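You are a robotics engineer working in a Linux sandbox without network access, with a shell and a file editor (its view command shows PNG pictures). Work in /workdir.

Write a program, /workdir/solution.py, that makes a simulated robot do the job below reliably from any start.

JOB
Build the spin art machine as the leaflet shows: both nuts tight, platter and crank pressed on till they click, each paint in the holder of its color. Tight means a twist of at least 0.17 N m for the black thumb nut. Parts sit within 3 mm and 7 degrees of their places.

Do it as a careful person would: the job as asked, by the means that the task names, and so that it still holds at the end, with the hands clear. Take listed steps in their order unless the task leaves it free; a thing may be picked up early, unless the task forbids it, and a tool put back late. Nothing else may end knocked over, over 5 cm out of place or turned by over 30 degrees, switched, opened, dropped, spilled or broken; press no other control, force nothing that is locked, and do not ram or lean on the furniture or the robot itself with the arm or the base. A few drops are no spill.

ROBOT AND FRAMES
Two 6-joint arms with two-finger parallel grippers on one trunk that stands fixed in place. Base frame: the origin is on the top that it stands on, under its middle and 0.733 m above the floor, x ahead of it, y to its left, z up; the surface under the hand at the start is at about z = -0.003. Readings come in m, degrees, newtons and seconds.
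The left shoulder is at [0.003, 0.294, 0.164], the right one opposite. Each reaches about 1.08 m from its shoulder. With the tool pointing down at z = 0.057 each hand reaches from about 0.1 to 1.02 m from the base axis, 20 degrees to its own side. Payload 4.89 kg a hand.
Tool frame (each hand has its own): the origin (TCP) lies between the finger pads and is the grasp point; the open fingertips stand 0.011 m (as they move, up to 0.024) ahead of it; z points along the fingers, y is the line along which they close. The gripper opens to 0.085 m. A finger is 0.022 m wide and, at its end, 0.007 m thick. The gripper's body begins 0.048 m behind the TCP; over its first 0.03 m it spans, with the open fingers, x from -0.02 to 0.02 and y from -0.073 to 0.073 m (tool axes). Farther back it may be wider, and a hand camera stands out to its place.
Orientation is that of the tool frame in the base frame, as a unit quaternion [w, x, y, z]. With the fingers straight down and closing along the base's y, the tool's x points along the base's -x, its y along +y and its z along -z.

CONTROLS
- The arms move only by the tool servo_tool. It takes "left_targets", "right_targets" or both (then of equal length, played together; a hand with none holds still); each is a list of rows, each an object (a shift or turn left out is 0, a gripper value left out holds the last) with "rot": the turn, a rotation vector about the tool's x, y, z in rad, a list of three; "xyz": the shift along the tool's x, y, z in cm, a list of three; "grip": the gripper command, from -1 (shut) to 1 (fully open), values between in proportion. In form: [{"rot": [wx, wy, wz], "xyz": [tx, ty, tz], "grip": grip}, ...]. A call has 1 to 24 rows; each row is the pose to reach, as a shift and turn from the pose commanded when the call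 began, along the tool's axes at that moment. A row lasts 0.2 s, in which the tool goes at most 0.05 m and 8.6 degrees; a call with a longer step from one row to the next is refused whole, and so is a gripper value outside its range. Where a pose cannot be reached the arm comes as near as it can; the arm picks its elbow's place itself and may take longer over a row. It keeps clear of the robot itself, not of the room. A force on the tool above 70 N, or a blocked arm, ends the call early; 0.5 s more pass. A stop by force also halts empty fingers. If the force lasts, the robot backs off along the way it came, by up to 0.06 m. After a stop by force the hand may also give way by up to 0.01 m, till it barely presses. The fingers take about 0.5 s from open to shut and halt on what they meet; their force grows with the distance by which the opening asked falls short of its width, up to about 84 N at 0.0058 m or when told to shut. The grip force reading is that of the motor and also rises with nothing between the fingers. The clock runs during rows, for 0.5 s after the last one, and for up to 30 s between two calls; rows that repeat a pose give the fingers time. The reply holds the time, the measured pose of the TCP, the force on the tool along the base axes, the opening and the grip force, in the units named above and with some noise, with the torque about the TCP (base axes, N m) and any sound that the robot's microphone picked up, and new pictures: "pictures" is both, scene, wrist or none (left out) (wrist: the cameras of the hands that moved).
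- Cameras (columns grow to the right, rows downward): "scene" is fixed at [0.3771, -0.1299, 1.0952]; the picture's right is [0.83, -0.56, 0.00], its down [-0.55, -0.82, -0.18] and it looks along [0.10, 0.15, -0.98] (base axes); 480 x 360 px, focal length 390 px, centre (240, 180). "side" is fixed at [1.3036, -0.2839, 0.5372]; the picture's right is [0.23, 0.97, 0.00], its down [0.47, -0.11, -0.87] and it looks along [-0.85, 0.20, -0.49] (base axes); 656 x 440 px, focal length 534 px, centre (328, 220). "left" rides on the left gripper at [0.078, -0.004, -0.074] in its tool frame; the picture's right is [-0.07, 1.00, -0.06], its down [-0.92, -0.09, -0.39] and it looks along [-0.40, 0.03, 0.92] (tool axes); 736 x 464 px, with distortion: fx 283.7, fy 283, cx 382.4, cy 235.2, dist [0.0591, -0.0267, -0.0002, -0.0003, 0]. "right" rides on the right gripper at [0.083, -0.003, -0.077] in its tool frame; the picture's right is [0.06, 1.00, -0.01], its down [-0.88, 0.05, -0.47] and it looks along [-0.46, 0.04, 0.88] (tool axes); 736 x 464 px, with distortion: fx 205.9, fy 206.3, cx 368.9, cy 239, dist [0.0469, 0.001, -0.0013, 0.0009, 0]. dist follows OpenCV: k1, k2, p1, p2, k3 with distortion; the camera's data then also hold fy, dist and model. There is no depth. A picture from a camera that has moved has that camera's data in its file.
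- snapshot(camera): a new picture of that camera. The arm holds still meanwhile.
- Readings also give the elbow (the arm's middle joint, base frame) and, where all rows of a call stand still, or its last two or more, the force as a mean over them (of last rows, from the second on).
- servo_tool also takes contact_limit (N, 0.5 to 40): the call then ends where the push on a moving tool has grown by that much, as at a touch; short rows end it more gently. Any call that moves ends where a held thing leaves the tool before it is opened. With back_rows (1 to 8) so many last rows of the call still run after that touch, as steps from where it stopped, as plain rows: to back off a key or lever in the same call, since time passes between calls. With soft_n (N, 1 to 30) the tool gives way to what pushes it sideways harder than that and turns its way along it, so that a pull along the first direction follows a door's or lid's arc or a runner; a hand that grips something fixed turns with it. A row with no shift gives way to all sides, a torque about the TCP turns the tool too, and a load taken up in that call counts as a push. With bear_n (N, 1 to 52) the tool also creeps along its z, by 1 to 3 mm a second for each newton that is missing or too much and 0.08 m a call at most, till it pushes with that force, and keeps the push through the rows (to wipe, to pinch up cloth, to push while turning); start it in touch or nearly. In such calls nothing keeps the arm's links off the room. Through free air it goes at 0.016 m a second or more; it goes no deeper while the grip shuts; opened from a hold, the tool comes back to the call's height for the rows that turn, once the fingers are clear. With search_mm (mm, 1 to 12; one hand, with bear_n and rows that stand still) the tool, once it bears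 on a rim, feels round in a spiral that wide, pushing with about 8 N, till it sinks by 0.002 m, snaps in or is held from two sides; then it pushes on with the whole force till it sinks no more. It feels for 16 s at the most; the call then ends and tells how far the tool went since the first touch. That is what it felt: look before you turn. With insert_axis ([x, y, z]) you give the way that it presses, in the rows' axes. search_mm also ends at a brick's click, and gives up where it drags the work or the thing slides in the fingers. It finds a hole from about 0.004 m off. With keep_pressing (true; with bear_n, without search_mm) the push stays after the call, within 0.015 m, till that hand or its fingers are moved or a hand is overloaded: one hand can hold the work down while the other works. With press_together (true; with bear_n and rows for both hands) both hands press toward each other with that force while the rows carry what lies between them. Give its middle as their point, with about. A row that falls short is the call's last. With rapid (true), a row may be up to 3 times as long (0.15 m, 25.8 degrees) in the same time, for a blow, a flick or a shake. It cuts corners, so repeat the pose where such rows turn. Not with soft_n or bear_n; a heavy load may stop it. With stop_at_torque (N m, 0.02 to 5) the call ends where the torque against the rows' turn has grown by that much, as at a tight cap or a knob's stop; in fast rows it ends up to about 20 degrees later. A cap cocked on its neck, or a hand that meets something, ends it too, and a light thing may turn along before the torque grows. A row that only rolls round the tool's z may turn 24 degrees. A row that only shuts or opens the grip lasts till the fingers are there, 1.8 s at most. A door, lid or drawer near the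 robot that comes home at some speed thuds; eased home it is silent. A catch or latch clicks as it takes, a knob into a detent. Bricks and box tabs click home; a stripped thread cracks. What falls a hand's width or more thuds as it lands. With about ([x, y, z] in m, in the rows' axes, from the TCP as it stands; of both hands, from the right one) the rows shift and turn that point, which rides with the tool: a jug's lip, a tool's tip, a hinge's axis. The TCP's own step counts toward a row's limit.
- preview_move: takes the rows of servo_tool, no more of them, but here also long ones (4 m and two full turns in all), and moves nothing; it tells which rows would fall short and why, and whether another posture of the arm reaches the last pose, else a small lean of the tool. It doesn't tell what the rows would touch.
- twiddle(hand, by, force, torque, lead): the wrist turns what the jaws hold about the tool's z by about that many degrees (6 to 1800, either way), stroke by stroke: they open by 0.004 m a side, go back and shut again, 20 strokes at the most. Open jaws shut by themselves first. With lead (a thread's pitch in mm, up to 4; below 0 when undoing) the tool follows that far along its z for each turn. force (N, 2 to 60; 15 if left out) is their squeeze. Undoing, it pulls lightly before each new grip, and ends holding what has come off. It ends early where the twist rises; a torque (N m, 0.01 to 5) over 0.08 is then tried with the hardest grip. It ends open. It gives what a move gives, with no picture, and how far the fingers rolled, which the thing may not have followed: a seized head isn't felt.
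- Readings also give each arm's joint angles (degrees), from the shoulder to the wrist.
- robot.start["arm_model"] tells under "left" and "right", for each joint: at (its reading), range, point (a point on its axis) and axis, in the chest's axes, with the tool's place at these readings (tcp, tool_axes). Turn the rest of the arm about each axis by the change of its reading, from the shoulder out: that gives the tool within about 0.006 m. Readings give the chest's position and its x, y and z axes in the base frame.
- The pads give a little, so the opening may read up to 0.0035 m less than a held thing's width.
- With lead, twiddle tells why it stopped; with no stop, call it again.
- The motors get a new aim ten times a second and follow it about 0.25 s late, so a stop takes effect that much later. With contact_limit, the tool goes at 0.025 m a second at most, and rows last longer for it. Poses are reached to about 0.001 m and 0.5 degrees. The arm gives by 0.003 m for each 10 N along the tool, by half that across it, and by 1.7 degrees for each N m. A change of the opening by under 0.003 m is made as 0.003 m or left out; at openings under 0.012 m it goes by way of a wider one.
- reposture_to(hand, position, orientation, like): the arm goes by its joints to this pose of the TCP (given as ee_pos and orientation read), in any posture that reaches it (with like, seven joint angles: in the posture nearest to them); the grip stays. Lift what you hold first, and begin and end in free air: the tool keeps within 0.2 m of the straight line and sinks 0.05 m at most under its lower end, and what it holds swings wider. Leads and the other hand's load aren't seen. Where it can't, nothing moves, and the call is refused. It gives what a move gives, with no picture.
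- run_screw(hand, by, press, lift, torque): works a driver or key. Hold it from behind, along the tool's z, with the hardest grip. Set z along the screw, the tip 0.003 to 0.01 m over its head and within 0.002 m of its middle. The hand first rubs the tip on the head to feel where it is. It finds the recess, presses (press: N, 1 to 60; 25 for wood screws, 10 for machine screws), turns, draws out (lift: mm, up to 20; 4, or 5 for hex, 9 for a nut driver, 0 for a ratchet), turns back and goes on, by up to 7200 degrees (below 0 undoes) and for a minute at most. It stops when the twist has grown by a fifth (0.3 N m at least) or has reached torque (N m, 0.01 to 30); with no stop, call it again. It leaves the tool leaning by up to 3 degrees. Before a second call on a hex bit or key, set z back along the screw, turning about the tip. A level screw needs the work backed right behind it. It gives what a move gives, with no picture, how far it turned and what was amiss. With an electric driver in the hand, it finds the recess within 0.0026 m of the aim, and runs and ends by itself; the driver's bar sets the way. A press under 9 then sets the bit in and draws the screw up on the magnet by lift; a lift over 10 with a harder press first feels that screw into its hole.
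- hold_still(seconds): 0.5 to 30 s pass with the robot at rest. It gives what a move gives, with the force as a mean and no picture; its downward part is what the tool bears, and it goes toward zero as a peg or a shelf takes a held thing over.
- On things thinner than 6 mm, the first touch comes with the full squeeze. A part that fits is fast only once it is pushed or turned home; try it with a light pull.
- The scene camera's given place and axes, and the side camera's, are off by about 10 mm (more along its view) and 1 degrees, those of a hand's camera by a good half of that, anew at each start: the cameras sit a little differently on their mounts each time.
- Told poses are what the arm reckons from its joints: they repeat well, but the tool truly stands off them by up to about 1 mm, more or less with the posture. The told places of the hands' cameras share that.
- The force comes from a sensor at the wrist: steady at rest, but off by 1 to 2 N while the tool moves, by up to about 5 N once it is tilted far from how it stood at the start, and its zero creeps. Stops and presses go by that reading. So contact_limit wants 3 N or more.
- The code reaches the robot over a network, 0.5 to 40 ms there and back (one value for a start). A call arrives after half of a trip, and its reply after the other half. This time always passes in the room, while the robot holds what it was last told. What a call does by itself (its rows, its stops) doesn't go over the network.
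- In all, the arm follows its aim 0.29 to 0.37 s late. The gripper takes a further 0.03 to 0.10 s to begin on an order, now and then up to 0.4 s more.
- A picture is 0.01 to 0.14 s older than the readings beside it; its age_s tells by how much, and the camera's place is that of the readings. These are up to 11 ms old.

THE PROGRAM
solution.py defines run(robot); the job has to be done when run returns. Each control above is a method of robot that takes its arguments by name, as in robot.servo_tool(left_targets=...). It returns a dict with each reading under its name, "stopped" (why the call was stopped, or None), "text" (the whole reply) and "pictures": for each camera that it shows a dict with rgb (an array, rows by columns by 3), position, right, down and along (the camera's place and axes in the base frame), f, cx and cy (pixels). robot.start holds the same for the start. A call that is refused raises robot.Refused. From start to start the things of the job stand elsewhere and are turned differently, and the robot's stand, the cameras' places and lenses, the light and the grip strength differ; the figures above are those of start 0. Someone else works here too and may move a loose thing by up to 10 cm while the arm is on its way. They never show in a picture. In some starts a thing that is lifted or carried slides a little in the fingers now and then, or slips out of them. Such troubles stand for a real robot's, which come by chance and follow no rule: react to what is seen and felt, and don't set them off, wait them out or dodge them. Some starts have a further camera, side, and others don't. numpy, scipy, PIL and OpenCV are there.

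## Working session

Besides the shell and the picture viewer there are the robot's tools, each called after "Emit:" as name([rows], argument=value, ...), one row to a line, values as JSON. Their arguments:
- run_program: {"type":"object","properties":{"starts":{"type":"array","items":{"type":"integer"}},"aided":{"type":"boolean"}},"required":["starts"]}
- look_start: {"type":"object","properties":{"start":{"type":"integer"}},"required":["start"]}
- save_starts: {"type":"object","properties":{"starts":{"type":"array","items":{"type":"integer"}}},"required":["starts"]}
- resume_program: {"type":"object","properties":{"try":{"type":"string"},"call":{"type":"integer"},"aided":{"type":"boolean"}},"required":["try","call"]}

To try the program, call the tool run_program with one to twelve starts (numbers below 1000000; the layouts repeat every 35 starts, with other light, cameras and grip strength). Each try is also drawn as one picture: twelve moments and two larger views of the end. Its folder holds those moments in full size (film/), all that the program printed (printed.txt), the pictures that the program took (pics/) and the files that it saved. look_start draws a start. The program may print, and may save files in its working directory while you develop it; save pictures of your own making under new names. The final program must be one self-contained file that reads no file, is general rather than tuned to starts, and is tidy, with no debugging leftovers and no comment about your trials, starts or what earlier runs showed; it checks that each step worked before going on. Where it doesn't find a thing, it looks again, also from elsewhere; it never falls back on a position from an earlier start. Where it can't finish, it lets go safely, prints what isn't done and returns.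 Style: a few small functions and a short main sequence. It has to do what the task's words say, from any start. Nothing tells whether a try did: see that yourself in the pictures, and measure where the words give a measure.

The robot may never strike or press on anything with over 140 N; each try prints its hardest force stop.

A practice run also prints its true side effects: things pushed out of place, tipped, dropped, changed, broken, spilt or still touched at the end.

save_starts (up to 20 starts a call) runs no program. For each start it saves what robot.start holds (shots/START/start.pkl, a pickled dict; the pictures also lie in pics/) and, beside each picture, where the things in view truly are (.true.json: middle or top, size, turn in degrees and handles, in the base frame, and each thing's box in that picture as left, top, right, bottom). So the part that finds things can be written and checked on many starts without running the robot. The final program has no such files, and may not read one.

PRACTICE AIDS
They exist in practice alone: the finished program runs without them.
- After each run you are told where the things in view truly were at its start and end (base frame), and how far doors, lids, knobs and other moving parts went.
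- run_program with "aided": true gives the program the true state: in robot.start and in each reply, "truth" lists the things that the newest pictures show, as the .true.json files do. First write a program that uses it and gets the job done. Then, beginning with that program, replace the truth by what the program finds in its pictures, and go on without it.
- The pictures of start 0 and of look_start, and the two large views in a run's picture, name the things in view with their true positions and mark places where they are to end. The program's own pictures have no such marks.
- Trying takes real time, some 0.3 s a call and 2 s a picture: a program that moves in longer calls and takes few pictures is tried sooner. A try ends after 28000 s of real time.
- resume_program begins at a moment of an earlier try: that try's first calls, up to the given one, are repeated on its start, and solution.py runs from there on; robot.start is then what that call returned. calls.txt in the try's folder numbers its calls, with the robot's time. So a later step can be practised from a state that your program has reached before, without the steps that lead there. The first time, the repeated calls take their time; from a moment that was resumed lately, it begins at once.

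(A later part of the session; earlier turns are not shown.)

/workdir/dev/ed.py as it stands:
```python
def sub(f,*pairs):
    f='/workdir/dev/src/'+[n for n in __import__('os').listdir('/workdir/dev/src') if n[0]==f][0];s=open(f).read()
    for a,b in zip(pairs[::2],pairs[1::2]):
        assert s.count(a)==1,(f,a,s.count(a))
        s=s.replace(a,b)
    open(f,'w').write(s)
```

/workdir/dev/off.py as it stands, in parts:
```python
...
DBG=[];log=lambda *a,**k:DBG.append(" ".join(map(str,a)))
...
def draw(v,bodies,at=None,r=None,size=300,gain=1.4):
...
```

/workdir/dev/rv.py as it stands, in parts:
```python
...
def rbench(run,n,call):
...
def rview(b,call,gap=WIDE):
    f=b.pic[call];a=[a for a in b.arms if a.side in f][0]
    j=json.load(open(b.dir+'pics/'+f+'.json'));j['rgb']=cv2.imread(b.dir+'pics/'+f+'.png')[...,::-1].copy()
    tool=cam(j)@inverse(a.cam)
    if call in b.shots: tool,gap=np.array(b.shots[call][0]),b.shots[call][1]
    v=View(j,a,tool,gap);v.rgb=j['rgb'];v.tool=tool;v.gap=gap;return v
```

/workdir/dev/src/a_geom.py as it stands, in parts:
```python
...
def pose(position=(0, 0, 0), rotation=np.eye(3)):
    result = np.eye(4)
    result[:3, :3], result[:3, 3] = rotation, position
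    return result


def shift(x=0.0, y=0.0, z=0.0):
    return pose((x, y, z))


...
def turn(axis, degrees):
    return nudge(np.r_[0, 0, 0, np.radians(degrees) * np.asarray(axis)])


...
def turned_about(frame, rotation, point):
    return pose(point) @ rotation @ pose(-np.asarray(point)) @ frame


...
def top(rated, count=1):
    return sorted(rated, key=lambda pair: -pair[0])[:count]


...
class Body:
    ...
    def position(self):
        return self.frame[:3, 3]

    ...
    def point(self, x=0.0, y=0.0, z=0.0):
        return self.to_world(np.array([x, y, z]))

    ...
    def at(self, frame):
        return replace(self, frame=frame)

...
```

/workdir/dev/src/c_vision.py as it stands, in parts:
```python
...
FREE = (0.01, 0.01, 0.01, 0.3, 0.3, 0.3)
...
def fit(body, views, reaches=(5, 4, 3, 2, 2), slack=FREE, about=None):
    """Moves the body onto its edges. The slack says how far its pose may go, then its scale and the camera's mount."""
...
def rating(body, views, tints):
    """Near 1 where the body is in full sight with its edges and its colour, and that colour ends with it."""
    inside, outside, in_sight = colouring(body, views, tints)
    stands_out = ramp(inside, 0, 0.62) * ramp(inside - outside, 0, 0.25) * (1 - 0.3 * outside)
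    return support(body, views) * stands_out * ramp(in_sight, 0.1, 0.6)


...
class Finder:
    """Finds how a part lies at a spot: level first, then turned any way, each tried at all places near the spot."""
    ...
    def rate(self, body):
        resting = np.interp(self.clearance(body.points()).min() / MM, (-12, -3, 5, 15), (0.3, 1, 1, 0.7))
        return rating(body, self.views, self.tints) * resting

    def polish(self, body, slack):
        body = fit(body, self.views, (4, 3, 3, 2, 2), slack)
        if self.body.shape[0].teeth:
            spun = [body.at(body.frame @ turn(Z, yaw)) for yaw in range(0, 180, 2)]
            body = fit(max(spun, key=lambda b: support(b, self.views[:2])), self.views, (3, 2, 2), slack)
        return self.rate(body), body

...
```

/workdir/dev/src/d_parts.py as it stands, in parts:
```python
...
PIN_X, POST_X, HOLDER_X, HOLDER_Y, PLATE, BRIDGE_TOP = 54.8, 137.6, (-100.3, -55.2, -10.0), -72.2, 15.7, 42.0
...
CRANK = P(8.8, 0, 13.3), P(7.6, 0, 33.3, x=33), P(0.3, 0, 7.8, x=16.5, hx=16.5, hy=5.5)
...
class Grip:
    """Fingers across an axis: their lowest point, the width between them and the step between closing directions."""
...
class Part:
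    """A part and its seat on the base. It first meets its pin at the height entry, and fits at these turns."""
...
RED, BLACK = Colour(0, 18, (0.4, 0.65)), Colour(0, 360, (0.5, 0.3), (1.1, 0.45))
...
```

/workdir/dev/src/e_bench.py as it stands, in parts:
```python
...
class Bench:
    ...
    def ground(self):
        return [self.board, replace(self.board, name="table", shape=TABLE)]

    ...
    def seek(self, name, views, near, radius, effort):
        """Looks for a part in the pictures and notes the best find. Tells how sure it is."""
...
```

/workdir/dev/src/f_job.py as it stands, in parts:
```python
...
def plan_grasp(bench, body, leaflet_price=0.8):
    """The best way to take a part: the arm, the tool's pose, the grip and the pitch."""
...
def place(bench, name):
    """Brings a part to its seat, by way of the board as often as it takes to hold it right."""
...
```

Emit:
run_program(starts=[68,69,82,70,76,81,100,57,49,96,102,95], aided=true)

```text
start 68: the program ran to its end; ended at 1218 s after 509 calls; force stops 0; side effects: none; picture: runs/016_start68/film.png
truly, at the start (base frame, m): spin art base middle [0.517, -0.038, 0.039], turned 85.0 degrees; purple gear middle [0.394, -0.259, 0.035], turned -97.0 degrees; green gear middle [0.463, -0.315, 0.021], turned -110.0 degrees; orange gear middle [0.508, -0.487, 0.023], turned 73.0 degrees; gear bridge middle [0.667, -0.05, 0.01], turned 84.0 degrees; splash guard middle [0.496, 0.222, 0.02], turned 112.0 degrees; red paint dropper middle [0.469, 0.3, 0.035], turned -107.0 degrees; yellow paint dropper middle [0.648, 0.403, 0.023], turned 95.0 degrees; blue paint dropper middle [0.735, 0.139, 0.035], turned -93.0 degrees; black thumb nut middle [0.714, -0.406, 0.004],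 turned 98.0 degrees; black thumb nut middle [0.748, 0.284, 0.013], turned -171.0 degrees; white platter middle [0.65, 0.336, 0.018], turned 171.0 degrees; red crank middle [0.624, -0.409, 0.014], turned -134.0 degrees; grey work board middle [0.562, -0.042, 0.0], turned 85.0 degrees; spin art leaflet middle [0.239, 0.057, 0.126], turned 77.0 degrees
truly, at the end (base frame, m): spin art base middle [0.514, -0.036, 0.039], turned 86.0 degrees; purple gear middle [0.499, 0.018, 0.05], turned 4.0 degrees; green gear middle [0.495, -0.035, 0.036], turned 172.0 degrees; orange gear middle [0.492, -0.088, 0.05], turned -112.0 degrees; gear bridge middle [0.495, -0.035, 0.057], turned 86.0 degrees; splash guard middle [0.499, 0.018, 0.076], turned 154.0 degrees; red paint dropper middle [0.557, -0.136, 0.05], turned -171.0 degrees; yellow paint dropper middle [0.561, -0.093, 0.05], turned 151.0 degrees; blue paint dropper middle [0.564, -0.049, 0.05], turned 113.0 degrees; black thumb nut middle [0.486, -0.167, 0.069], turned -54.0 degrees; black thumb nut middle [0.504, 0.097, 0.069], turned 0.0 degrees; white platter middle [0.499, 0.018, 0.084], turned -164.0 degrees; red crank middle [0.492, -0.072, 0.088], turned 87.0 degrees
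The spin art machine is built.

start 69: the program ran to its end; ended at 1350 s after 580 calls; force stops 0; side effects: none; picture: runs/016_start69/film.png
truly, at the start (base frame, m): spin art base middle [0.491, -0.008, 0.037], turned 89.0 degrees; purple gear middle [0.645, -0.32, 0.032], turned 75.0 degrees; green gear middle [0.405, -0.35, 0.019], turned 127.0 degrees; orange gear middle [0.501, -0.456, 0.021], turned -132.0 degrees; gear bridge middle [0.641, -0.01, 0.009], turned 88.0 degrees; splash guard middle [0.452, 0.231, 0.019], turned 37.0 degrees; red paint dropper middle [0.412, 0.369, 0.032], turned 11.0 degrees; yellow paint dropper middle [0.644, 0.306, 0.032], turned -142.0 degrees; blue paint dropper middle [0.396, 0.086, 0.032], turned 94.0 degrees; black thumb nut middle [0.632, -0.377, 0.012], turned -135.0 degrees; black thumb nut middle [0.728, 0.359, 0.003], turned -97.0 degrees; white platter middle [0.582, 0.448, 0.012], turned -122.0 degrees; red crank middle [0.4, -0.262, 0.012], turned -179.0 degrees; grey work board middle [0.536, -0.008, -0.001], turned 89.0 degrees
truly, at the end (base frame, m): spin art base middle [0.489, -0.009, 0.037], turned 90.0 degrees; purple gear middle [0.471, 0.042, 0.047], turned 176.0 degrees; green gear middle [0.47, -0.009, 0.034], turned -98.0 degrees; orange gear middle [0.47, -0.06, 0.047], turned 53.0 degrees; gear bridge middle [0.471, -0.008, 0.054], turned -90.0 degrees; splash guard middle [0.471, 0.042, 0.072], turned 38.0 degrees; red paint dropper middle [0.537, -0.102, 0.047], turned -140.0 degrees; yellow paint dropper middle [0.537, -0.06, 0.047], turned -82.0 degrees; blue paint dropper middle [0.537, -0.018, 0.047], turned 79.0 degrees; black thumb nut middle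 [0.47, -0.137, 0.066], turned 95.0 degrees; black thumb nut middle [0.471, 0.119, 0.066], turned -37.0 degrees; white platter middle [0.471, 0.042, 0.08], turned -123.0 degrees; red crank middle [0.471, -0.045, 0.084], turned 87.0 degrees
Trying again: the second nut has moved
The spin art machine is built.

start 82: the program ran to its end; ended at 1214 s after 531 calls; force stops 0; side effects: none; picture: runs/016_start82/film.png
truly, at the start (base frame, m): spin art base middle [0.528, 0.032, 0.036], turned 93.0 degrees; purple gear middle [0.525, -0.358, 0.032], turned -96.0 degrees; green gear middle [0.742, -0.285, 0.017], turned 126.0 degrees; orange gear middle [0.427, -0.199, 0.032], turned 99.0 degrees; gear bridge middle [0.678, 0.04, 0.007], turned 92.0 degrees; splash guard middle [0.475, 0.266, 0.017], turned 127.0 degrees; red paint dropper middle [0.746, 0.236, 0.02], turned -39.0 degrees; yellow paint dropper middle [0.534, 0.476, 0.02], turned 152.0 degrees; blue paint dropper middle [0.656, 0.372, 0.032], turned -21.0 degrees; black thumb nut middle [0.487, -0.299, 0.01], turned -23.0 degrees; black thumb nut middle [0.761, 0.164, 0.002], turned 87.0 degrees; white platter middle [0.465, 0.387, 0.015], turned -139.0 degrees; red crank middle [0.701, -0.358, 0.011], turned -148.0 degrees; grey work board middle [0.573, 0.035, -0.004], turned 93.0 degrees; spin art leaflet middle [0.226, 0.016, 0.123], turned 85.0 degrees
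truly, at the end (base frame, m): spin art base middle [0.529, 0.033, 0.036], turned 93.0 degrees; purple gear middle [0.507, 0.085, 0.047], turned 20.0 degrees; green gear middle [0.51, 0.032, 0.033], turned -127.0 degrees; orange gear middle [0.512, -0.022, 0.047], turned -17.0 degrees; gear bridge middle [0.509, 0.031, 0.054], turned -87.0 degrees; splash guard middle [0.506, 0.085, 0.074], turned 131.0 degrees; red paint dropper middle [0.585, -0.063, 0.047], turned -52.0 degrees; yellow paint dropper middle [0.583, -0.019, 0.047], turned 140.0 degrees; blue paint dropper middle [0.581, 0.025, 0.047], turned 72.0 degrees; black thumb nut middle [0.516, -0.103, 0.067], turned 111.0 degrees; black thumb nut middle [0.502, 0.166, 0.067], turned -68.0 degrees; white platter middle [0.507, 0.085, 0.082], turned -76.0 degrees; red crank middle [0.511, -0.006, 0.086], turned 95.0 degrees
The spin art machine is built.

start 70: the program ran to its end; ended at 1416 s after 557 calls; force stops 0; side effects: none; picture: runs/016_start70/film.png
truly, at the start (base frame, m): spin art base middle [0.417, -0.105, 0.042], turned 133.0 degrees; purple gear middle [0.763, -0.341, 0.037], turned -92.0 degrees; green gear middle [0.52, -0.31, 0.024], turned -52.0 degrees; orange gear middle [0.629, -0.384, 0.037], turned -52.0 degrees; gear bridge middle [0.527, -0.003, 0.014], turned 132.0 degrees; splash guard middle [0.174, 0.106, 0.023], turned 100.0 degrees; red paint dropper middle [0.112, 0.186, 0.037], turned -142.0 degrees; yellow paint dropper middle [0.265, -0.12, 0.037], turned 41.0 degrees; blue paint dropper middle [0.269, 0.289, 0.037], turned 160.0 degrees; black thumb nut middle [0.714, -0.12, 0.017], turned 7.0 degrees; black thumb nut middle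 [0.398, 0.157, 0.017], turned 133.0 degrees; white platter middle [0.176, 0.266, 0.02], turned 119.0 degrees; red crank middle [0.801, -0.281, 0.017], turned 133.0 degrees; spin art leaflet middle [0.266, -0.314, 0.13], turned 128.0 degrees; grey work board middle [0.45, -0.075, 0.003], turned 133.0 degrees
truly, at the end (base frame, m): spin art base middle [0.418, -0.104, 0.042], turned 134.0 degrees; purple gear middle [0.37, -0.08, 0.052], turned -159.0 degrees; green gear middle [0.405, -0.117, 0.039], turned -140.0 degrees; orange gear middle [0.44, -0.154, 0.052], turned -67.0 degrees; gear bridge middle [0.405, -0.116, 0.059], turned -46.0 degrees; splash guard middle [0.37, -0.08, 0.078], turned -56.0 degrees; red paint dropper middle [0.519, -0.138, 0.052], turned 82.0 degrees; yellow paint dropper middle [0.489, -0.107, 0.052], turned -155.0 degrees; blue paint dropper middle [0.46, -0.077, 0.052], turned -67.0 degrees; black thumb nut middle [0.494, -0.21, 0.071], turned -83.0 degrees; black thumb nut middle [0.316, -0.024, 0.071], turned 164.0 degrees; white platter middle [0.37, -0.08, 0.085], turned -158.0 degrees; red crank middle [0.429, -0.143, 0.089], turned 135.0 degrees
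The spin art machine is built.

start 76: the program ran to its end; ended at 1224 s after 553 calls; force stops 0; side effects: none; picture: runs/016_start76/film.png
truly, at the start (base frame, m): spin art base middle [0.493, 0.007, 0.041], turned 90.0 degrees; purple gear middle [0.689, -0.362, 0.036], turned -51.0 degrees; green gear middle [0.451, -0.206, 0.023], turned 40.0 degrees; orange gear middle [0.461, -0.402, 0.036], turned -124.0 degrees; gear bridge middle [0.643, 0.008, 0.013], turned 89.0 degrees; splash guard middle [0.438, 0.236, 0.023], turned 136.0 degrees; red paint dropper middle [0.623, 0.408, 0.036], turned -27.0 degrees; yellow paint dropper middle [0.382, 0.141, 0.036], turned -44.0 degrees; blue paint dropper middle [0.705, 0.111, 0.036], turned -12.0 degrees; black thumb nut middle [0.55, -0.403, 0.016], turned 22.0 degrees; black thumb nut middle [0.697, 0.209, 0.016], turned -49.0 degrees; white platter middle [0.54, 0.458, 0.016], turned 84.0 degrees; red crank middle [0.714, -0.215, 0.011], turned -14.0 degrees; grey work board middle [0.538, 0.007, 0.003], turned 90.0 degrees; spin art leaflet middle [0.226, -0.005, 0.129], turned 91.0 degrees
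truly, at the end (base frame, m): spin art base middle [0.5, 0.004, 0.041], turned 87.0 degrees; purple gear middle [0.484, 0.055, 0.051], turned -69.0 degrees; green gear middle [0.481, 0.004, 0.038], turned -7.0 degrees; orange gear middle [0.478, -0.046, 0.051], turned -128.0 degrees; gear bridge middle [0.482, 0.005, 0.058], turned -93.0 degrees; splash guard middle [0.484, 0.055, 0.076], turned 164.0 degrees; red paint dropper middle [0.542, -0.091, 0.051], turned -16.0 degrees; yellow paint dropper middle [0.545, -0.05, 0.051], turned 12.0 degrees; blue paint dropper middle [0.547, -0.008, 0.051], turned -121.0 degrees; black thumb nut middle [0.474, -0.122, 0.07], turned -149.0 degrees; black thumb nut middle [0.488, 0.132, 0.07], turned 168.0 degrees; white platter middle [0.484, 0.055, 0.084], turned 88.0 degrees; red crank middle [0.479, -0.031, 0.088], turned 86.0 degrees
Trying again: the platter has moved
The spin art machine is built.

start 81: the program ran to its end; ended at 1317 s after 558 calls; force stops 0; side effects: none; picture: runs/016_start81/film.png
truly, at the start (base frame, m): spin art base middle [0.529, -0.008, 0.044], turned 85.0 degrees; purple gear middle [0.652, -0.422, 0.039], turned -121.0 degrees; green gear middle [0.47, -0.249, 0.025], turned 155.0 degrees; orange gear middle [0.447, -0.41, 0.039], turned 86.0 degrees; gear bridge middle [0.679, -0.021, 0.014], turned 84.0 degrees; splash guard middle [0.513, 0.247, 0.024], turned -175.0 degrees; red paint dropper middle [0.55, 0.41, 0.039], turned -164.0 degrees; yellow paint dropper middle [0.749, 0.146, 0.039], turned 113.0 degrees; blue paint dropper middle [0.476, 0.323, 0.039], turned 29.0 degrees; black thumb nut middle [0.65, -0.324, 0.017], turned 163.0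 degrees; black thumb nut middle [0.753, 0.332, 0.017], turned 10.0 degrees; white platter middle [0.655, 0.428, 0.019], turned -140.0 degrees; red crank middle [0.725, -0.245, 0.012], turned -122.0 degrees; grey work board middle [0.574, -0.012, 0.003], turned 85.0 degrees; spin art leaflet middle [0.225, -0.067, 0.13], turned 76.0 degrees
truly, at the end (base frame, m): spin art base middle [0.528, -0.009, 0.044], turned 85.0 degrees; purple gear middle [0.513, 0.047, 0.055], turned -89.0 degrees; green gear middle [0.508, -0.007, 0.041], turned 136.0 degrees; orange gear middle [0.503, -0.061, 0.055], turned -70.0 degrees; gear bridge middle [0.508, -0.007, 0.062], turned 85.0 degrees; splash guard middle [0.512, 0.047, 0.082], turned 180.0 degrees; red paint dropper middle [0.57, -0.113, 0.055], turned -19.0 degrees; yellow paint dropper middle [0.575, -0.069, 0.055], turned 138.0 degrees; blue paint dropper middle [0.579, -0.024, 0.055], turned 55.0 degrees; black thumb nut middle [0.496, -0.143, 0.075], turned 24.0 degrees; black thumb nut middle [0.52, 0.129, 0.075], turned -116.0 degrees; white platter middle [0.513, 0.047, 0.09], turned 49.0 degrees; red crank middle [0.504, -0.045, 0.094], turned 86.0 degrees
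The spin art machine is built.

start 100: the program ran to its end; ended at 1026 s after 413 calls; force stops 0; side effects: none; picture: runs/016_start100/film.png
truly, at the start (base frame, m): spin art base middle [0.465, -0.108, 0.042], turned 136.0 degrees; purple gear middle [0.844, -0.184, 0.038], turned 141.0 degrees; green gear middle [0.193, 0.227, 0.024], turned 62.0 degrees; orange gear middle [0.762, -0.393, 0.038], turned 139.0 degrees; gear bridge middle [0.569, 0.0, 0.014], turned 135.0 degrees; splash guard middle [0.25, 0.045, 0.023], turned 2.0 degrees; red paint dropper middle [0.296, 0.255, 0.038], turned -54.0 degrees; yellow paint dropper middle [0.148, 0.101, 0.038], turned 134.0 degrees; blue paint dropper middle [0.376, 0.265, 0.038], turned -89.0 degrees; black thumb nut middle [0.867, -0.268, 0.017], turned 109.0 degrees; black thumb nut middle [0.235, 0.306, 0.009], turned -135.0 degrees; white platter middle [0.598, -0.346, 0.022], turned -150.0 degrees; red crank middle [0.841, -0.332, 0.015], turned 136.0 degrees; spin art leaflet middle [0.275, -0.326, 0.13], turned 133.0 degrees; grey work board middle [0.496, -0.076, 0.003], turned 136.0 degrees
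truly, at the end (base frame, m): spin art base middle [0.463, -0.106, 0.042], turned 134.0 degrees; purple gear middle [0.414, -0.083, 0.053], turned -58.0 degrees; green gear middle [0.45, -0.12, 0.039], turned -29.0 degrees; orange gear middle [0.486, -0.156, 0.053], turned 19.0 degrees; gear bridge middle [0.45, -0.119, 0.059], turned -46.0 degrees; splash guard middle [0.251, 0.045, 0.023], turned 2.0 degrees; red paint dropper middle [0.297, 0.255, 0.038], turned -54.0 degrees; yellow paint dropper middle [0.148, 0.101, 0.038], turned 134.0 degrees; blue paint dropper middle [0.376, 0.265, 0.038], turned -89.0 degrees; black thumb nut middle [0.54, -0.211, 0.071], turned 48.0 degrees; black thumb nut middle [0.737, -0.174, 0.017], turned 108.0 degrees; white platter middle [0.598, -0.346, 0.022], turned -150.0 degrees; red crank middle [0.841, -0.332, 0.015], turned 137.0 degrees
Trying again: the fingers met something on their way to the second nut
Trying again: the fingers met something on their way to the second nut
Trying again: the fingers met something on their way to the second nut
Trying again: the fingers met something on their way to the second nut
Trying again: the fingers met something on their way to the second nut
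Trying again: the fingers met something on their way to the second nut
Trying again: the fingers met something on their way to the second nut
Trying again: the fingers met something on their way to the second nut
Trying again: the fingers met something on their way to the second nut
Trying again: the fingers met something on their way to the second nut
Not done: second nut, splash guard, crank, platter, red paint, yellow paint, blue paint.

start 57: the program ran to its end; ended at 1430 s after 557 calls; force stops 0; side effects: none; picture: runs/016_start57/film.png
truly, at the start (base frame, m): spin art base middle [0.479, 0.034, 0.042], turned 92.0 degrees; purple gear middle [0.434, -0.309, 0.037], turned 63.0 degrees; green gear middle [0.646, -0.375, 0.023], turned 4.0 degrees; orange gear middle [0.495, -0.379, 0.037], turned 99.0 degrees; gear bridge middle [0.628, 0.04, 0.012], turned 91.0 degrees; splash guard middle [0.414, 0.29, 0.022], turned -27.0 degrees; red paint dropper middle [0.68, 0.282, 0.037], turned 147.0 degrees; yellow paint dropper middle [0.642, 0.463, 0.037], turned 150.0 degrees; blue paint dropper middle [0.449, 0.392, 0.037], turned -64.0 degrees; black thumb nut middle [0.689, 0.043, 0.015], turned -125.0 degrees; black thumb nut middle [0.364, 0.132, 0.015], turned -129.0 degrees; white platter middle [0.543, 0.453, 0.02], turned -140.0 degrees; red crank middle [0.418, -0.217, 0.016], turned 115.0 degrees; grey work board middle [0.524, 0.036, 0.001], turned 92.0 degrees
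truly, at the end (base frame, m): spin art base middle [0.471, 0.035, 0.042], turned 94.0 degrees; purple gear middle [0.448, 0.087, 0.053], turned 37.0 degrees; green gear middle [0.451, 0.033, 0.039], turned 169.0 degrees; orange gear middle [0.455, -0.02, 0.053], turned -169.0 degrees; gear bridge middle [0.451, 0.033, 0.06], turned -86.0 degrees; splash guard middle [0.448, 0.087, 0.08], turned -25.0 degrees; red paint dropper middle [0.529, -0.061, 0.053], turned -134.0 degrees; yellow paint dropper middle [0.527, -0.016, 0.053], turned -25.0 degrees; blue paint dropper middle [0.523, 0.029, 0.053], turned 75.0 degrees; black thumb nut middle [0.46, -0.102, 0.073], turned 145.0 degrees; black thumb nut middle [0.442, 0.169, 0.073], turned -137.0 degrees; white platter middle [0.448, 0.087, 0.088], turned -180.0 degrees; red crank middle [0.454, -0.005, 0.092], turned 93.0 degrees
The spin art machine is built.

start 49: the program ran to its end; ended at 1833 s after 802 calls; force stops 0; side effects: none; picture: runs/016_start49/film.png
truly, at the start (base frame, m): spin art base middle [0.491, -0.016, 0.035], turned 96.0 degrees; purple gear middle [0.569, -0.428, 0.031], turned 64.0 degrees; green gear middle [0.401, -0.345, 0.017], turned -93.0 degrees; orange gear middle [0.555, -0.357, 0.031], turned 103.0 degrees; gear bridge middle [0.64, -0.001, 0.008], turned 95.0 degrees; splash guard middle [0.422, 0.237, 0.017], turned -150.0 degrees; red paint dropper middle [0.626, 0.394, 0.031], turned -17.0 degrees; yellow paint dropper middle [0.565, 0.383, 0.031], turned -102.0 degrees; blue paint dropper middle [0.602, 0.311, 0.031], turned 42.0 degrees; black thumb nut middle [0.681, -0.292, 0.01], turned 159.0 degrees; black thumb nut middle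 [0.669, 0.212, 0.01], turned -175.0 degrees; white platter middle [0.422, 0.388, 0.015], turned 150.0 degrees; red crank middle [0.684, -0.361, 0.011], turned 111.0 degrees; grey work board middle [0.536, -0.012, -0.003], turned 96.0 degrees; spin art leaflet middle [0.185, -0.035, 0.124], turned 98.0 degrees
truly, at the end (base frame, m): spin art base middle [0.49, -0.014, 0.035], turned 94.0 degrees; purple gear middle [0.468, 0.036, 0.046], turned -156.0 degrees; green gear middle [0.472, -0.015, 0.032], turned 178.0 degrees; orange gear middle [0.476, -0.066, 0.046], turned 77.0 degrees; gear bridge middle [0.472, -0.015, 0.052], turned -86.0 degrees; splash guard middle [0.468, 0.036, 0.071], turned -115.0 degrees; red paint dropper middle [0.546, -0.103, 0.046], turned 2.0 degrees; yellow paint dropper middle [0.543, -0.061, 0.046], turned -76.0 degrees; blue paint dropper middle [0.54, -0.02, 0.046], turned 107.0 degrees; black thumb nut middle [0.481, -0.142, 0.064], turned 90.0 degrees; black thumb nut middle [0.462, 0.112, 0.064], turned -2.0 degrees; white platter middle [0.468, 0.036, 0.079], turned -116.0 degrees; red crank middle [0.475, -0.051, 0.082], turned 94.0 degrees
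Trying again: something slipped out of the right hand
Trying again: something slipped out of the right hand
Trying again: the fingers met something on their way to the purple gear
Trying again: the first nut has slid in the fingers
Trying again: something slipped out of the left hand
The spin art machine is built.

start 96: the program ran to its end; ended at 1455 s after 625 calls; force stops 0; side effects: none; picture: runs/016_start96/film.png
truly, at the start (base frame, m): spin art base middle [0.495, -0.007, 0.044], turned 85.0 degrees; purple gear middle [0.603, -0.32, 0.04], turned -61.0 degrees; green gear middle [0.382, -0.275, 0.026], turned 12.0 degrees; orange gear middle [0.519, -0.431, 0.04], turned 51.0 degrees; gear bridge middle [0.644, -0.021, 0.016], turned 84.0 degrees; splash guard middle [0.469, 0.259, 0.026], turned 143.0 degrees; red paint dropper middle [0.429, 0.358, 0.04], turned 48.0 degrees; yellow paint dropper middle [0.731, 0.228, 0.04], turned -109.0 degrees; blue paint dropper middle [0.723, 0.308, 0.04], turned 73.0 degrees; black thumb nut middle [0.692, -0.172, 0.019], turned 110.0 degrees; black thumb nut middle [0.708, 0.118, 0.019], turned 23.0 degrees; white platter middle [0.619, 0.423, 0.022], turned -167.0 degrees; red crank middle [0.663, -0.391, 0.019], turned 173.0 degrees; grey work board middle [0.54, -0.011, 0.006], turned 85.0 degrees; spin art leaflet middle [0.19, -0.071, 0.132], turned 86.0 degrees
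truly, at the end (base frame, m): spin art base middle [0.487, -0.005, 0.044], turned 87.0 degrees; purple gear middle [0.472, 0.048, 0.055], turned 33.0 degrees; green gear middle [0.469, -0.004, 0.041], turned 9.0 degrees; orange gear middle [0.465, -0.055, 0.055], turned 18.0 degrees; gear bridge middle [0.469, -0.003, 0.062], turned -93.0 degrees; splash guard middle [0.471, 0.048, 0.08], turned 155.0 degrees; red paint dropper middle [0.531, -0.102, 0.055], turned -45.0 degrees; yellow paint dropper middle [0.532, -0.059, 0.055], turned 168.0 degrees; blue paint dropper middle [0.535, -0.017, 0.055], turned 70.0 degrees; black thumb nut middle [0.46, -0.132, 0.074], turned -79.0 degrees; black thumb nut middle [0.476, 0.125, 0.074], turned -82.0 degrees; white platter middle [0.472, 0.048, 0.088], turned 21.0 degrees; red crank middle [0.466, -0.04, 0.092], turned 86.0 degrees
Trying again: the second nut has moved
Trying again: the leaflet is not back in its place
The spin art machine is built.

start 102: the program ran to its end; ended at 1467 s after 620 calls; force stops 0; side effects: none; picture: runs/016_start102/film.png
truly, at the start (base frame, m): spin art base middle [0.433, 0.004, 0.038], turned 92.0 degrees; purple gear middle [0.635, -0.059, 0.034], turned -20.0 degrees; green gear middle [0.367, -0.207, 0.02], turned 87.0 degrees; orange gear middle [0.478, -0.439, 0.022], turned 107.0 degrees; gear bridge middle [0.583, 0.009, 0.01], turned 91.0 degrees; splash guard middle [0.374, 0.23, 0.019], turned 150.0 degrees; red paint dropper middle [0.45, 0.48, 0.004], turned 5.0 degrees; yellow paint dropper middle [0.5, 0.449, 0.022], turned 98.0 degrees; blue paint dropper middle [0.632, 0.385, 0.034], turned 61.0 degrees; black thumb nut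 middle [0.57, -0.313, 0.013], turned 45.0 degrees; black thumb nut middle [0.659, 0.087, 0.005], turned -93.0 degrees; white platter middle [0.354, 0.404, 0.017], turned -117.0 degrees; red crank middle [0.624, -0.28, 0.013], turned 145.0 degrees; grey work board middle [0.478, 0.006, -0.001], turned 92.0 degrees; spin art leaflet middle [0.174, -0.015, 0.126], turned 92.0 degrees
truly, at the end (base frame, m): spin art base middle [0.427, 0.008, 0.038], turned 91.0 degrees; purple gear middle [0.408, 0.059, 0.049], turned 90.0 degrees; green gear middle [0.409, 0.007, 0.035], turned -4.0 degrees; orange gear middle [0.409, -0.044, 0.049], turned -67.0 degrees; gear bridge middle [0.409, 0.007, 0.055], turned -89.0 degrees; splash guard middle [0.407, 0.059, 0.074], turned -179.0 degrees; red paint dropper middle [0.478, -0.087, 0.049], turned 175.0 degrees; yellow paint dropper middle [0.478, -0.044, 0.049], turned 173.0 degrees; blue paint dropper middle [0.477, -0.001, 0.049], turned -103.0 degrees; black thumb nut middle [0.41, -0.123, 0.068], turned 105.0 degrees; black thumb nut middle [0.407, 0.138, 0.068], turned 85.0 degrees; white platter middle [0.408, 0.059, 0.082], turned 34.0 degrees; red crank middle [0.409, -0.029, 0.086], turned 91.0 degrees
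The spin art machine is built.

start 95: the program ran to its end; ended at 1399 s after 567 calls; force stops 0; side effects: none; picture: runs/016_start95/film.png
truly, at the start (base frame, m): spin art base middle [0.547, 0.069, 0.045], turned 95.0 degrees; purple gear middle [0.501, -0.201, 0.04], turned -174.0 degrees; green gear middle [0.491, 0.347, 0.026], turned 51.0 degrees; orange gear middle [0.607, -0.272, 0.04], turned 102.0 degrees; gear bridge middle [0.697, 0.082, 0.016], turned 94.0 degrees; splash guard middle [0.695, 0.487, 0.026], turned -179.0 degrees; red paint dropper middle [0.734, 0.288, 0.04], turned -83.0 degrees; yellow paint dropper middle [0.422, 0.212, 0.04], turned 174.0 degrees; blue paint dropper middle [0.602, 0.413, 0.04], turned 61.0 degrees; black thumb nut middle [0.627, -0.15, 0.019], turned 95.0 degrees; black thumb nut middle [0.491, 0.454, 0.019], turned 141.0 degrees; white platter middle [0.504, -0.274, 0.024], turned -42.0 degrees; red crank middle [0.672, -0.341, 0.019], turned -164.0 degrees; grey work board middle [0.592, 0.073, 0.005], turned 95.0 degrees; spin art leaflet middle [0.255, 0.144, 0.131], turned 87.0 degrees
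truly, at the end (base frame, m): spin art base middle [0.538, 0.065, 0.045], turned 92.0 degrees; purple gear middle [0.516, 0.118, 0.056], turned -144.0 degrees; green gear middle [0.519, 0.064, 0.042], turned -11.0 degrees; orange gear middle [0.521, 0.01, 0.056], turned 133.0 degrees; gear bridge middle [0.519, 0.065, 0.063], turned -88.0 degrees; splash guard middle [0.516, 0.118, 0.083], turned -170.0 degrees; red paint dropper middle [0.593, -0.032, 0.056], turned -156.0 degrees; yellow paint dropper middle [0.592, 0.012, 0.056], turned -124.0 degrees; blue paint dropper middle [0.59, 0.057, 0.056], turned -12.0 degrees; black thumb nut middle [0.523, -0.071, 0.076], turned -135.0 degrees; black thumb nut middle [0.514, 0.2, 0.076], turned 168.0 degrees; white platter middle [0.516, 0.118, 0.091], turned -145.0 degrees; red crank middle [0.521, 0.026, 0.095], turned 91.0 degrees
Trying again: something slipped out of the left hand
Trying again: the fingers met something on their way to the splash guard
The spin art machine is built.
```

```bash
cd /workdir/runs; grep -A200 "===== second nut" 016_start100/log.txt | grep -E "grasp sec|short|T black|seek|set down|gap" | cut -c1-150 | head -24; echo; grep -E "leaflet|expected" 016_start96/log.txt | cut -c1-130; grep -h -B2 -A3 "felt to" 016_*/log.txt | grep -A4 "T black" | grep -E "lowered|felt" | cut -c1-170 | head -12; grep "hardest" 016_*/log.txt | cut -c1-120
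```

```text
 272  689   seek second nut [0.236 0.306] 0.49 (array([0.2358, 0.3032, 0.0137]), 90)
 272  689   seek second nut [0.352 0.274] 0.49 (array([0.2358, 0.3032, 0.0137]), 90)
 272  689   seek second nut [0.272 0.27 ] 0.49 (array([0.2358, 0.3032, 0.0137]), 90)
 272  689   seek second nut [0.16  0.334] 0.49 (array([0.2358, 0.3032, 0.0137]), 90)
 272  689 grasp second nut at [0.2291 0.3099 0.0137] tilt 90 left cost 11.8 pitch 62 tooltilt 28 gripz 2.5 crowd 0.0 leaf 0
 275  707   short by -0.0 None
 276  708         T black thumb nut (0.235, 0.306, 0.009) 90 -134.0
 276  708   gap 20.8 of 23.2 61.6 [ 0.  -2.6 -0.6]
 277  710         T black thumb nut (0.236, 0.306, 0.039) 90 -136.0
 277  710 set down second nut [ 0.737 -0.167  0.009] cost -9.1 tilt 0 tooltilt 62
 278  712         T black thumb nut (0.236, 0.305, 0.108) 90 -136.0
 279  717         T black thumb nut (0.734, -0.174, 0.117) 180 108.0
 280  718         T black thumb nut (0.737, -0.174, 0.042) 180 108.0
 281  722         T black thumb nut (0.737, -0.174, 0.017) 180 108.0
 290  734   seek second nut [ 0.732 -0.17 ] 0.49 (array([ 0.7358, -0.1723,  0.0157]), 180)
 290  734   seek second nut [ 0.6   -0.194] 0.49 (array([ 0.7358, -0.1723,  0.0157]), 180)
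 290  734   seek second nut [ 0.704 -0.11 ] 0.49 (array([ 0.7358, -0.1723,  0.0157]), 180)
 290  734   seek second nut [ 0.628 -0.106] 0.49 (array([ 0.7358, -0.1723,  0.0157]), 180)
 290  734 grasp second nut at [ 0.7358 -0.1723  0.023 ] tilt 180 left cost 84.6 pitch -135 tooltilt 45 gripz 2.5 crowd 7.4 leaf 0
 294  759   short by 4.7 stopped in row 11 (left hand): the force on the tool changed by as much as was asked; the commanded pose now lies on the row'
 303  771   seek second nut [ 0.732 -0.17 ] 0.50 (array([ 0.7358, -0.1724,  0.0156]), 180)
 303  771 grasp second nut at [ 0.7358 -0.1724  0.0229] tilt 180 left cost 85.4 pitch -135 tooltilt 45 gripz 2.5 crowd 7.4 leaf 0
 307  787   short by 5.9 stopped in row 11 (left hand): the force on the tool changed by as much as was asked; the commanded pose now lies on the row'
 316  799   seek second nut [ 0.736 -0.17 ] 0.52 (array([ 0.7357, -0.1723,  0.0157]), 180)

   1    2         T spin art leaflet (0.19, -0.071, 0.132) 0 86.0
  20   25 leaflet [ 0.189 -0.069 -0.004] 85.0 0.37
  89  125 leaflet [ 0.192 -0.07   0.003] 86.0 0.51
  89  125 board [ 0.5402 -0.0122  0.0116] 84.6 leaflet [ 0.192 -0.07 ] 86.0
 373  975 slide leaflet right cost 15.5 [ 0.26 -0.1  -0.97  0.3 ] by [0.06 0.08 0.  ] 0
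 378 1013         T spin art leaflet (0.195, -0.071, 0.135) 1 86.0
 380 1018         T spin art leaflet (0.224, -0.019, 0.135) 1 87.0
 381 1022         T spin art leaflet (0.253, 0.009, 0.135) 2 86.0
 382 1023         T spin art leaflet (0.25, 0.009, 0.132) 0 86.0
 392 1037 leaflet [0.251 0.009 0.   ] 86.0 0.60
 392 1037   expected [0.25  0.009 0.003] 0.30 [o055]
 575 1350 leaflet [0.252 0.009 0.   ] 86.0 0.58
 575 1350   expected [0.251 0.009 0.   ] 0.58 [o094]
 575 1350 slide leaflet left cost 15.6 [ 0.   0.2 -1.   0.3] by [-0.06  -0.08   0.003] 1
 579 1366         T spin art leaflet (0.254, 0.01, 0.134) 1 86.0
 581 1372         T spin art leaflet (0.219, -0.042, 0.135) 2 86.0
 582 1375         T spin art leaflet (0.208, -0.066, 0.136) 2 90.0
 583 1377         T spin art leaflet (0.212, -0.067, 0.132) 0 92.0
 595 1398 leaflet [ 0.213 -0.067 -0.   ] 92.0 0.54
 595 1398   expected [ 0.204 -0.065  0.001] 0.23 [o096]
 595 1398 TROUBLE the leaflet is not back in its place
 604 1408 leaflet [ 0.213 -0.067 -0.   ] 92.0 0.52
 604 1408   expected [ 0.213 -0.067 -0.   ] 0.51 [o097]
 604 1408 slide leaflet left cost 15.4 [ 0.   0.2 -1.   0.3] by [-0.021 -0.006  0.003] 6
 608 1424         T spin art leaflet (0.216, -0.066, 0.134) 1 91.0
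 610 1426         T spin art leaflet (0.198, -0.07, 0.135) 2 87.0
 611 1427         T spin art leaflet (0.199, -0.072, 0.132) 0 88.0
 623 1448 leaflet [ 0.2   -0.072 -0.   ] 88.0 0.57
 623 1448   expected [ 0.196 -0.069  0.001] 0.15 [o099]
 197  354   lowered to 2.3 [-0.2  0.3  1.8] off [-5.1  2.9]
 483 1130   felt to 5.8 stopped in row 2 (left hand): it sank and bears again, or is held from two sides; the commanded pose is now the measured one off [1.5 3.6]
 484 1131   lowered to 5.8 [ 0.5 -0.8  1.4] off [1.5 3.7]
 446 1193   felt to 6.4 None off [-1.9 -3.8]
 447 1194   lowered to 6.4 [0.5 0.7 1.2] off [-1.9 -3.6]
 515 1348   lowered to 17.1 [ 0.2 -1.7  0.9] off [-0.  -0.6]
 273  646   felt to 6.7 stopped in row 2 (left hand): it sank and bears again, or is held from two sides; the commanded pose is now the measured one off [-1.5 -0.6]
 315  764   felt to 4.7 None off [-2.5 -1.1]
 316  766   lowered to 4.7 [ 2.5 -6.1  6. ] off [-2.6 -1. ]
 223  376   felt to 5.4 stopped in row 2 (right hand): it sank and bears again, or is held from two sides; the commanded pose is now the measured one off [-1.3 -3.7]
 224  377   lowered to 5.4 [ 0.6 -4.  -0.2] off [-1.3 -3.7]
 295  672   felt to 6.4 stopped in row 2 (right hand): it sank and bears again, or is held from two sides; the commanded pose is now the measured one off [-0.8  1.5]
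```

```bash
cd /workdir/dev; cat > t32.py <<'E'
from rv import *
B=rbench(16,100,268);V=[rview(B,c) for c in B.pic if c<=272][-3:];b=B.loose.pop('second nut')
print(B.seek('second nut',V,b.middle,.03,1),DBG);b=B.loose['second nut'];T=[BLACK(v)*v.clear for v in V]
f=fit(b.at(turned_about(b.frame,turn(Z,180),b.point(z=10.2))),V,(4,3,3,2,2));print(rating(b,V,T),rating(f,V,T),f.middle)
cv2.imwrite('v.png',np.vstack([np.hstack([draw(v,x,b.middle,.025,220,2) for v in V]) for x in ([],[b],[f])])[...,::-1])
E
python t32.py
```

```text
0.49108729839974496 ['   up 0.28 any 0.49 t90', '  seek second nut [0.236 0.306] 0.49 (array([0.2358, 0.3032, 0.0137]), 90)']
0.5009571698246771 0.3435130228245873 [0.23604843 0.30301131 0.0147489 ]
```

View /workdir/dev/v.png

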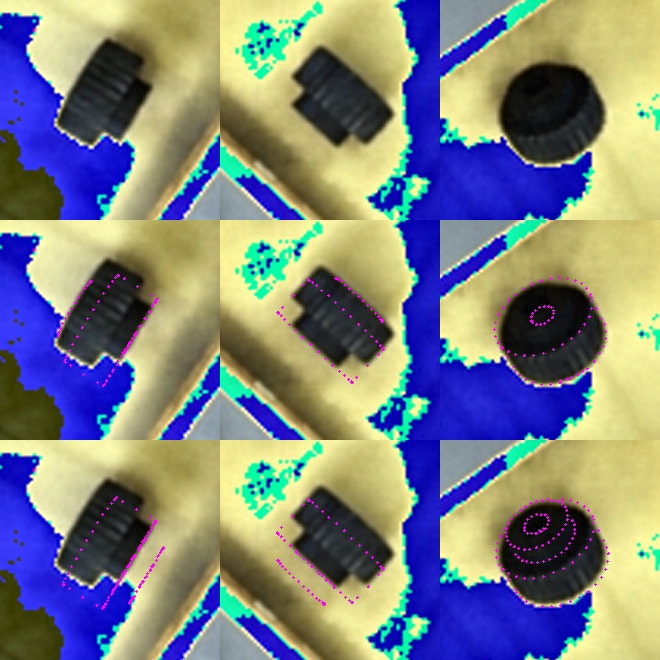

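```bash
cd /workdir/dev; cat > t32.py <<'E'
from rv import *
B=rbench(16,100,268);V=[rview(B,c) for c in B.pic if c<=272][-3:];b=B.loose.pop('second nut')
B.seek('second nut',V,b.middle,.03,1);b=B.loose['second nut'];T=[BLACK(v)*v.clear for v in V]
for dz in 0,-.002,-.005:
    f=fit(b.at(shift(z=dz)@turned_about(b.frame,turn(Z,180),b.middle)),V,(4,3,3,2,2));print(rating(b,V,T),rating(f,V,T),f.middle)
F=Finder(b,BLACK,np.array([.236,.306,.019]),B.board.position[2]+np.array([-.012,-.006,0]),V,B.ground())
print([(y,round(float(F.place(turn(Z,y)@turn(X,90))[0]),2)) for y in range(0,360,15)])
for x in b,f: s,q=F.place(pose(rotation=x.frame[:3,:3]));print(s,q.middle,F.polish(q,FREE)[0],F.rate(x))
E
python t32.py; cat t9.py | head -30; cat par.sh
```

```text
0.5009571698246771 0.3464864476987022 [0.23607761 0.3030338  0.0147831 ]
0.5009571698246771 0.3492811595522786 [0.23606375 0.30301103 0.01476562]
0.5009571698246771 0.29495463941272865 [0.23596811 0.30293246 0.01063171]
[(0, 0.83), (15, 0.97), (30, 1.15), (45, 1.36), (60, 1.13), (75, 1.0), (90, 0.89), (105, 0.95), (120, 0.85), (135, 0.78), (150, 0.85), (165, 0.89), (180, 0.82), (195, 0.87), (210, 0.97), (225, 1.16), (240, 0.94), (255, 0.88), (270, 0.86), (285, 0.79), (300, 0.83), (315, 0.82), (330, 0.87), (345, 0.8)]
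1.4616716 [0.236      0.304      0.01407017] 0.487281318652555 0.49108729839974496
1.2484139 [0.234      0.306      0.01415688] 0.711650313547818 0.29495463941272865
# close looks only, spot from patches near truth
exec(open('off.py').read())
LIKELY=0.01;ims=[];keys=sys.argv[2].split(',')
for n in (sorted(RUNS) if len(sys.argv)<4 else eval(sys.argv[3]))[int(sys.argv[1])::2]:
    V,T,arms,base,board,C=setup(n)
    class R: start=tr.start(n)
    B=Bench(R);B.arms=list(arms.values());B.base=levelled(base);B.board=board;B.leaflet=B.leaflet.at(shift(x=-3)@B.leaflet.frame);o=[]
    for t in T:
        vs=[v for v in V if v.tag==t['name']+' %.3f %.3f'%tuple(t['centre'][:2])]
        name=[k for k in PARTS if k.replace('first ','') in t['name']]
        if not vs or not name or not any(k in name[0] for k in keys): continue
        name=name[0];B.loose={};DBG.clear();t0=time.time();r=B.seek(name,vs,np.array(t['centre']),.035,1);b=B.loose.get(name)
        u=[d.strip() for d in DBG if ' up ' in d][:1]
        if b is None: continue
        d=norm(b.middle[:2]-t['centre'][:2])/MM;bad=r<.45 or d>(2 if name!='crank' and t['tilt']<2 else 10) or abs(tilt(b.frame)-t['tilt'])>4
        o.append('%s %.2f'%(name[:6],r)+(' BAD d%.0f t%.0f/%d'%(d,tilt(b.frame),t['tilt']) if bad else '')+(' (%s /%d %.0fs)'%(u[0],t['tilt'],time.time()-t0) if u else ''))
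        if bad: ims+=[draw(v,[b],t['centre'],0.022 if 'nut' in name else 0.05,150,1.6) for v in vs]
    print(n,' | '.join(o),flush=True)
pickle.dump(ims,open('ims%s.pkl'%sys.argv[1],'wb'))
export OMP_NUM_THREADS=1 OPENBLAS_NUM_THREADS=1
f=$1; shift; python $f 0 "$@" > o0 2>&1 & python $f 1 "$@" > o1 2>&1; wait; cat o0 o1
```

```bash
cd /workdir/dev; python - <<'E'
from ed import sub
sub('d','''@dataclass(frozen=True)
class Pinch:''','''class GripFromBelow(Grip):
    """The same for a part that stands on its head, aslant, so that the part can be laid on its side."""

    def holds(self, body):
        for tool, pitch, price in super().holds(body.at(body.frame @ shift(z=2 * self.z * body.scale) @ turn(X, 180))):
            if 30 < abs(pitch) < 63:
                yield tool, 180 - abs(pitch), price


@dataclass(frozen=True)
class Pinch:''',
'''    "crank": Part(CRANK, RED, (Grip(2.5, 17.6, step=180), Grip(10, 15.4, x=33), Grip(15, 15.4, x=33),
                               Pinch(6.6, 13.3), Pinch(16.6, 33.3, x=33)), (-PIN_X, 0, 52), 60, range(1), stands_off=1.5),
''','''    "crank": Part(CRANK, RED, (Grip(2.5, 17.6, step=180), Grip(10, 15.4, x=33), Grip(15, 15.4, x=33),
                               GripFromBelow(11, 17.6, step=180), Pinch(6.6, 13.3), Pinch(16.6, 33.3, x=33)),
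                  (-PIN_X, 0, 52), 60, range(1), stands_off=1.5),
''',
'''(Grip(2.5, 24.8), Pinch(7.8, 15.6)), (x, 0, BRIDGE_TOP), 55, stands_off=7.0)
''','''(Grip(2.5, 24.8), GripFromBelow(13, 24.8), Pinch(7.8, 15.6)),
                           (x, 0, BRIDGE_TOP), 55, stands_off=7.0)
''')
sub('c','''        for jolt in random.normal''','''        for yaw in (180, 90, 180) if effort else ():
            swung = self.place(turn(Z, yaw) @ pose(rotation=best[1].frame[:3, :3]))[1]
            best = top([best, self.polish(swung, FREE)])[0]
        for jolt in random.normal''')
E
cat > t32.py <<'E'
from rv import *
B=rbench(16,100,268);V=[rview(B,c) for c in B.pic if c<=272][-3:];b=B.loose.pop('second nut')
B.seek('second nut',V,b.middle,.03,1);plan_grasp(B,B.loose['second nut'])
V=[rview(B,c) for c in B.pic if c<=290][-3:];B.seek('second nut',V,np.array([.736,-.172,0]),.03,1);plan_grasp(B,B.loose['second nut']);print(*DBG,sep='\n')
E
python t32.py; ls ../runs/016_start100/state*; grep -v " T " ../runs/016_start49/log.txt | grep -B4 -A3 "TROUBLE" | grep -vE "inspect|base moved" | cut -c1-140 | head -44
```

```text
   up 0.28 any 0.71 t89
  seek second nut [0.236 0.306] 0.71 (array([0.2324, 0.3058, 0.0097]), 89)
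grasp second nut at [0.2391 0.2992 0.0096] tilt 89 left cost 25.1 pitch 110 tooltilt 21 gripz 2.5 crowd 0.0 leaf 0
   up 0.49 any 0.51 t180
  seek second nut [ 0.732 -0.17 ] 0.49 (array([ 0.7358, -0.1723,  0.0157]), 180)
grasp second nut at [ 0.7358 -0.1723  0.023 ] tilt 180 left cost 33.2 pitch 126 tooltilt 54 gripz 13 crowd 0.0 leaf 0
../runs/016_start100/state117.txt
../runs/016_start100/state150.txt
../runs/016_start100/state181.txt
../runs/016_start100/state211.txt
../runs/016_start100/state263.txt
../runs/016_start100/state90.txt
 102  183   before grasp 0.50 [-0.2 -0.   0. ] [o001]
 103  187   short by 0.9 None
 104  188   gap 16.7 of 16.3 43.0 [0.3 1.7 0.9]
 108  204     heard thud
 108  204 TROUBLE something slipped out of the right hand
 118  223    up 0.04 any 0.05 t25
 118  223   seek purple gear [0.468 0.03 ] 0.05 (array([0.4681, 0.0308, 0.0315]), 25)
--
 161  322   short by -0.3 None
 162  323   gap 16.7 of 16.3 42.6 [-0.8 -2.5  4.9]
 163  325 set down purple gear [0.535 0.206 0.02 ] cost 44.0 tilt 90 tooltilt 45
 164  329     heard thud
 164  329 TROUBLE something slipped out of the right hand
 175  349    up 0.18 any 0.61 t103
 175  349   seek purple gear [0.32 0.05] 0.61 (array([0.322 , 0.0329, 0.0074]), 103)
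--
 182  361   seek purple gear [0.32  0.046] 0.55 (array([0.3206, 0.0325, 0.0072]), 102)
 182  361 grasp purple gear at [0.3213 0.0583 0.0084] tilt 102 left cost 21.9 pitch 62 tooltilt 40 gripz 28 crowd 0.0 leaf 11
 186  376   before grasp 0.50 [-0.1  1.8  0. ] [o003]
 187  378   short by 7.7 stopped in row 11 (left hand): the force on the tool changed by as much as was asked; the commanded pose now lies o
 187  378 TROUBLE the fingers met something on their way to the purple gear
 197  391    up 0.18 any 0.58 t103
 197  391   seek purple gear [0.32  0.046] 0.58 (array([0.3205, 0.0325, 0.0071]), 103)
--
 403  820   gap 23.5 of 23.0 42.6 [ 0.1 -0.7 -0.3]
 407  829   load 0.04 gap 22.0 32.8 [o039]
 407  829   slid? 0.28 [2.2 1.6 6.7] aside 6.2 tip 7.9
 407  829 TROUBLE the first nut has slid in the fingers
 408  833 set down first nut [ 0.499 -0.285  0.003] cost -9.3 tilt 0 tooltilt 8
 410  839   at -1.3 [ 0.  -0.5 -0.7]
--
 703 1674 grasp yellow paint at [0.5661 0.3832 0.0033] tilt 0 left cost 5.9 pitch 0 tooltilt 0 gripz 18 crowd 0.0 leaf 0
 705 1679   before grasp 0.62 [-0.1  0.2  0. ] [o089]
 706 1682   short by -0.0 None
 707 1684   gap 22.0 of 22.1 16.7 [ 1.1 -0.2  1.9]
 710 1690 TROUBLE something slipped out of the left hand
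 719 1701   seek yellow paint [0.592 0.098] 0.70 (array([0.5898, 0.0931, 0.0315]), 0)
```

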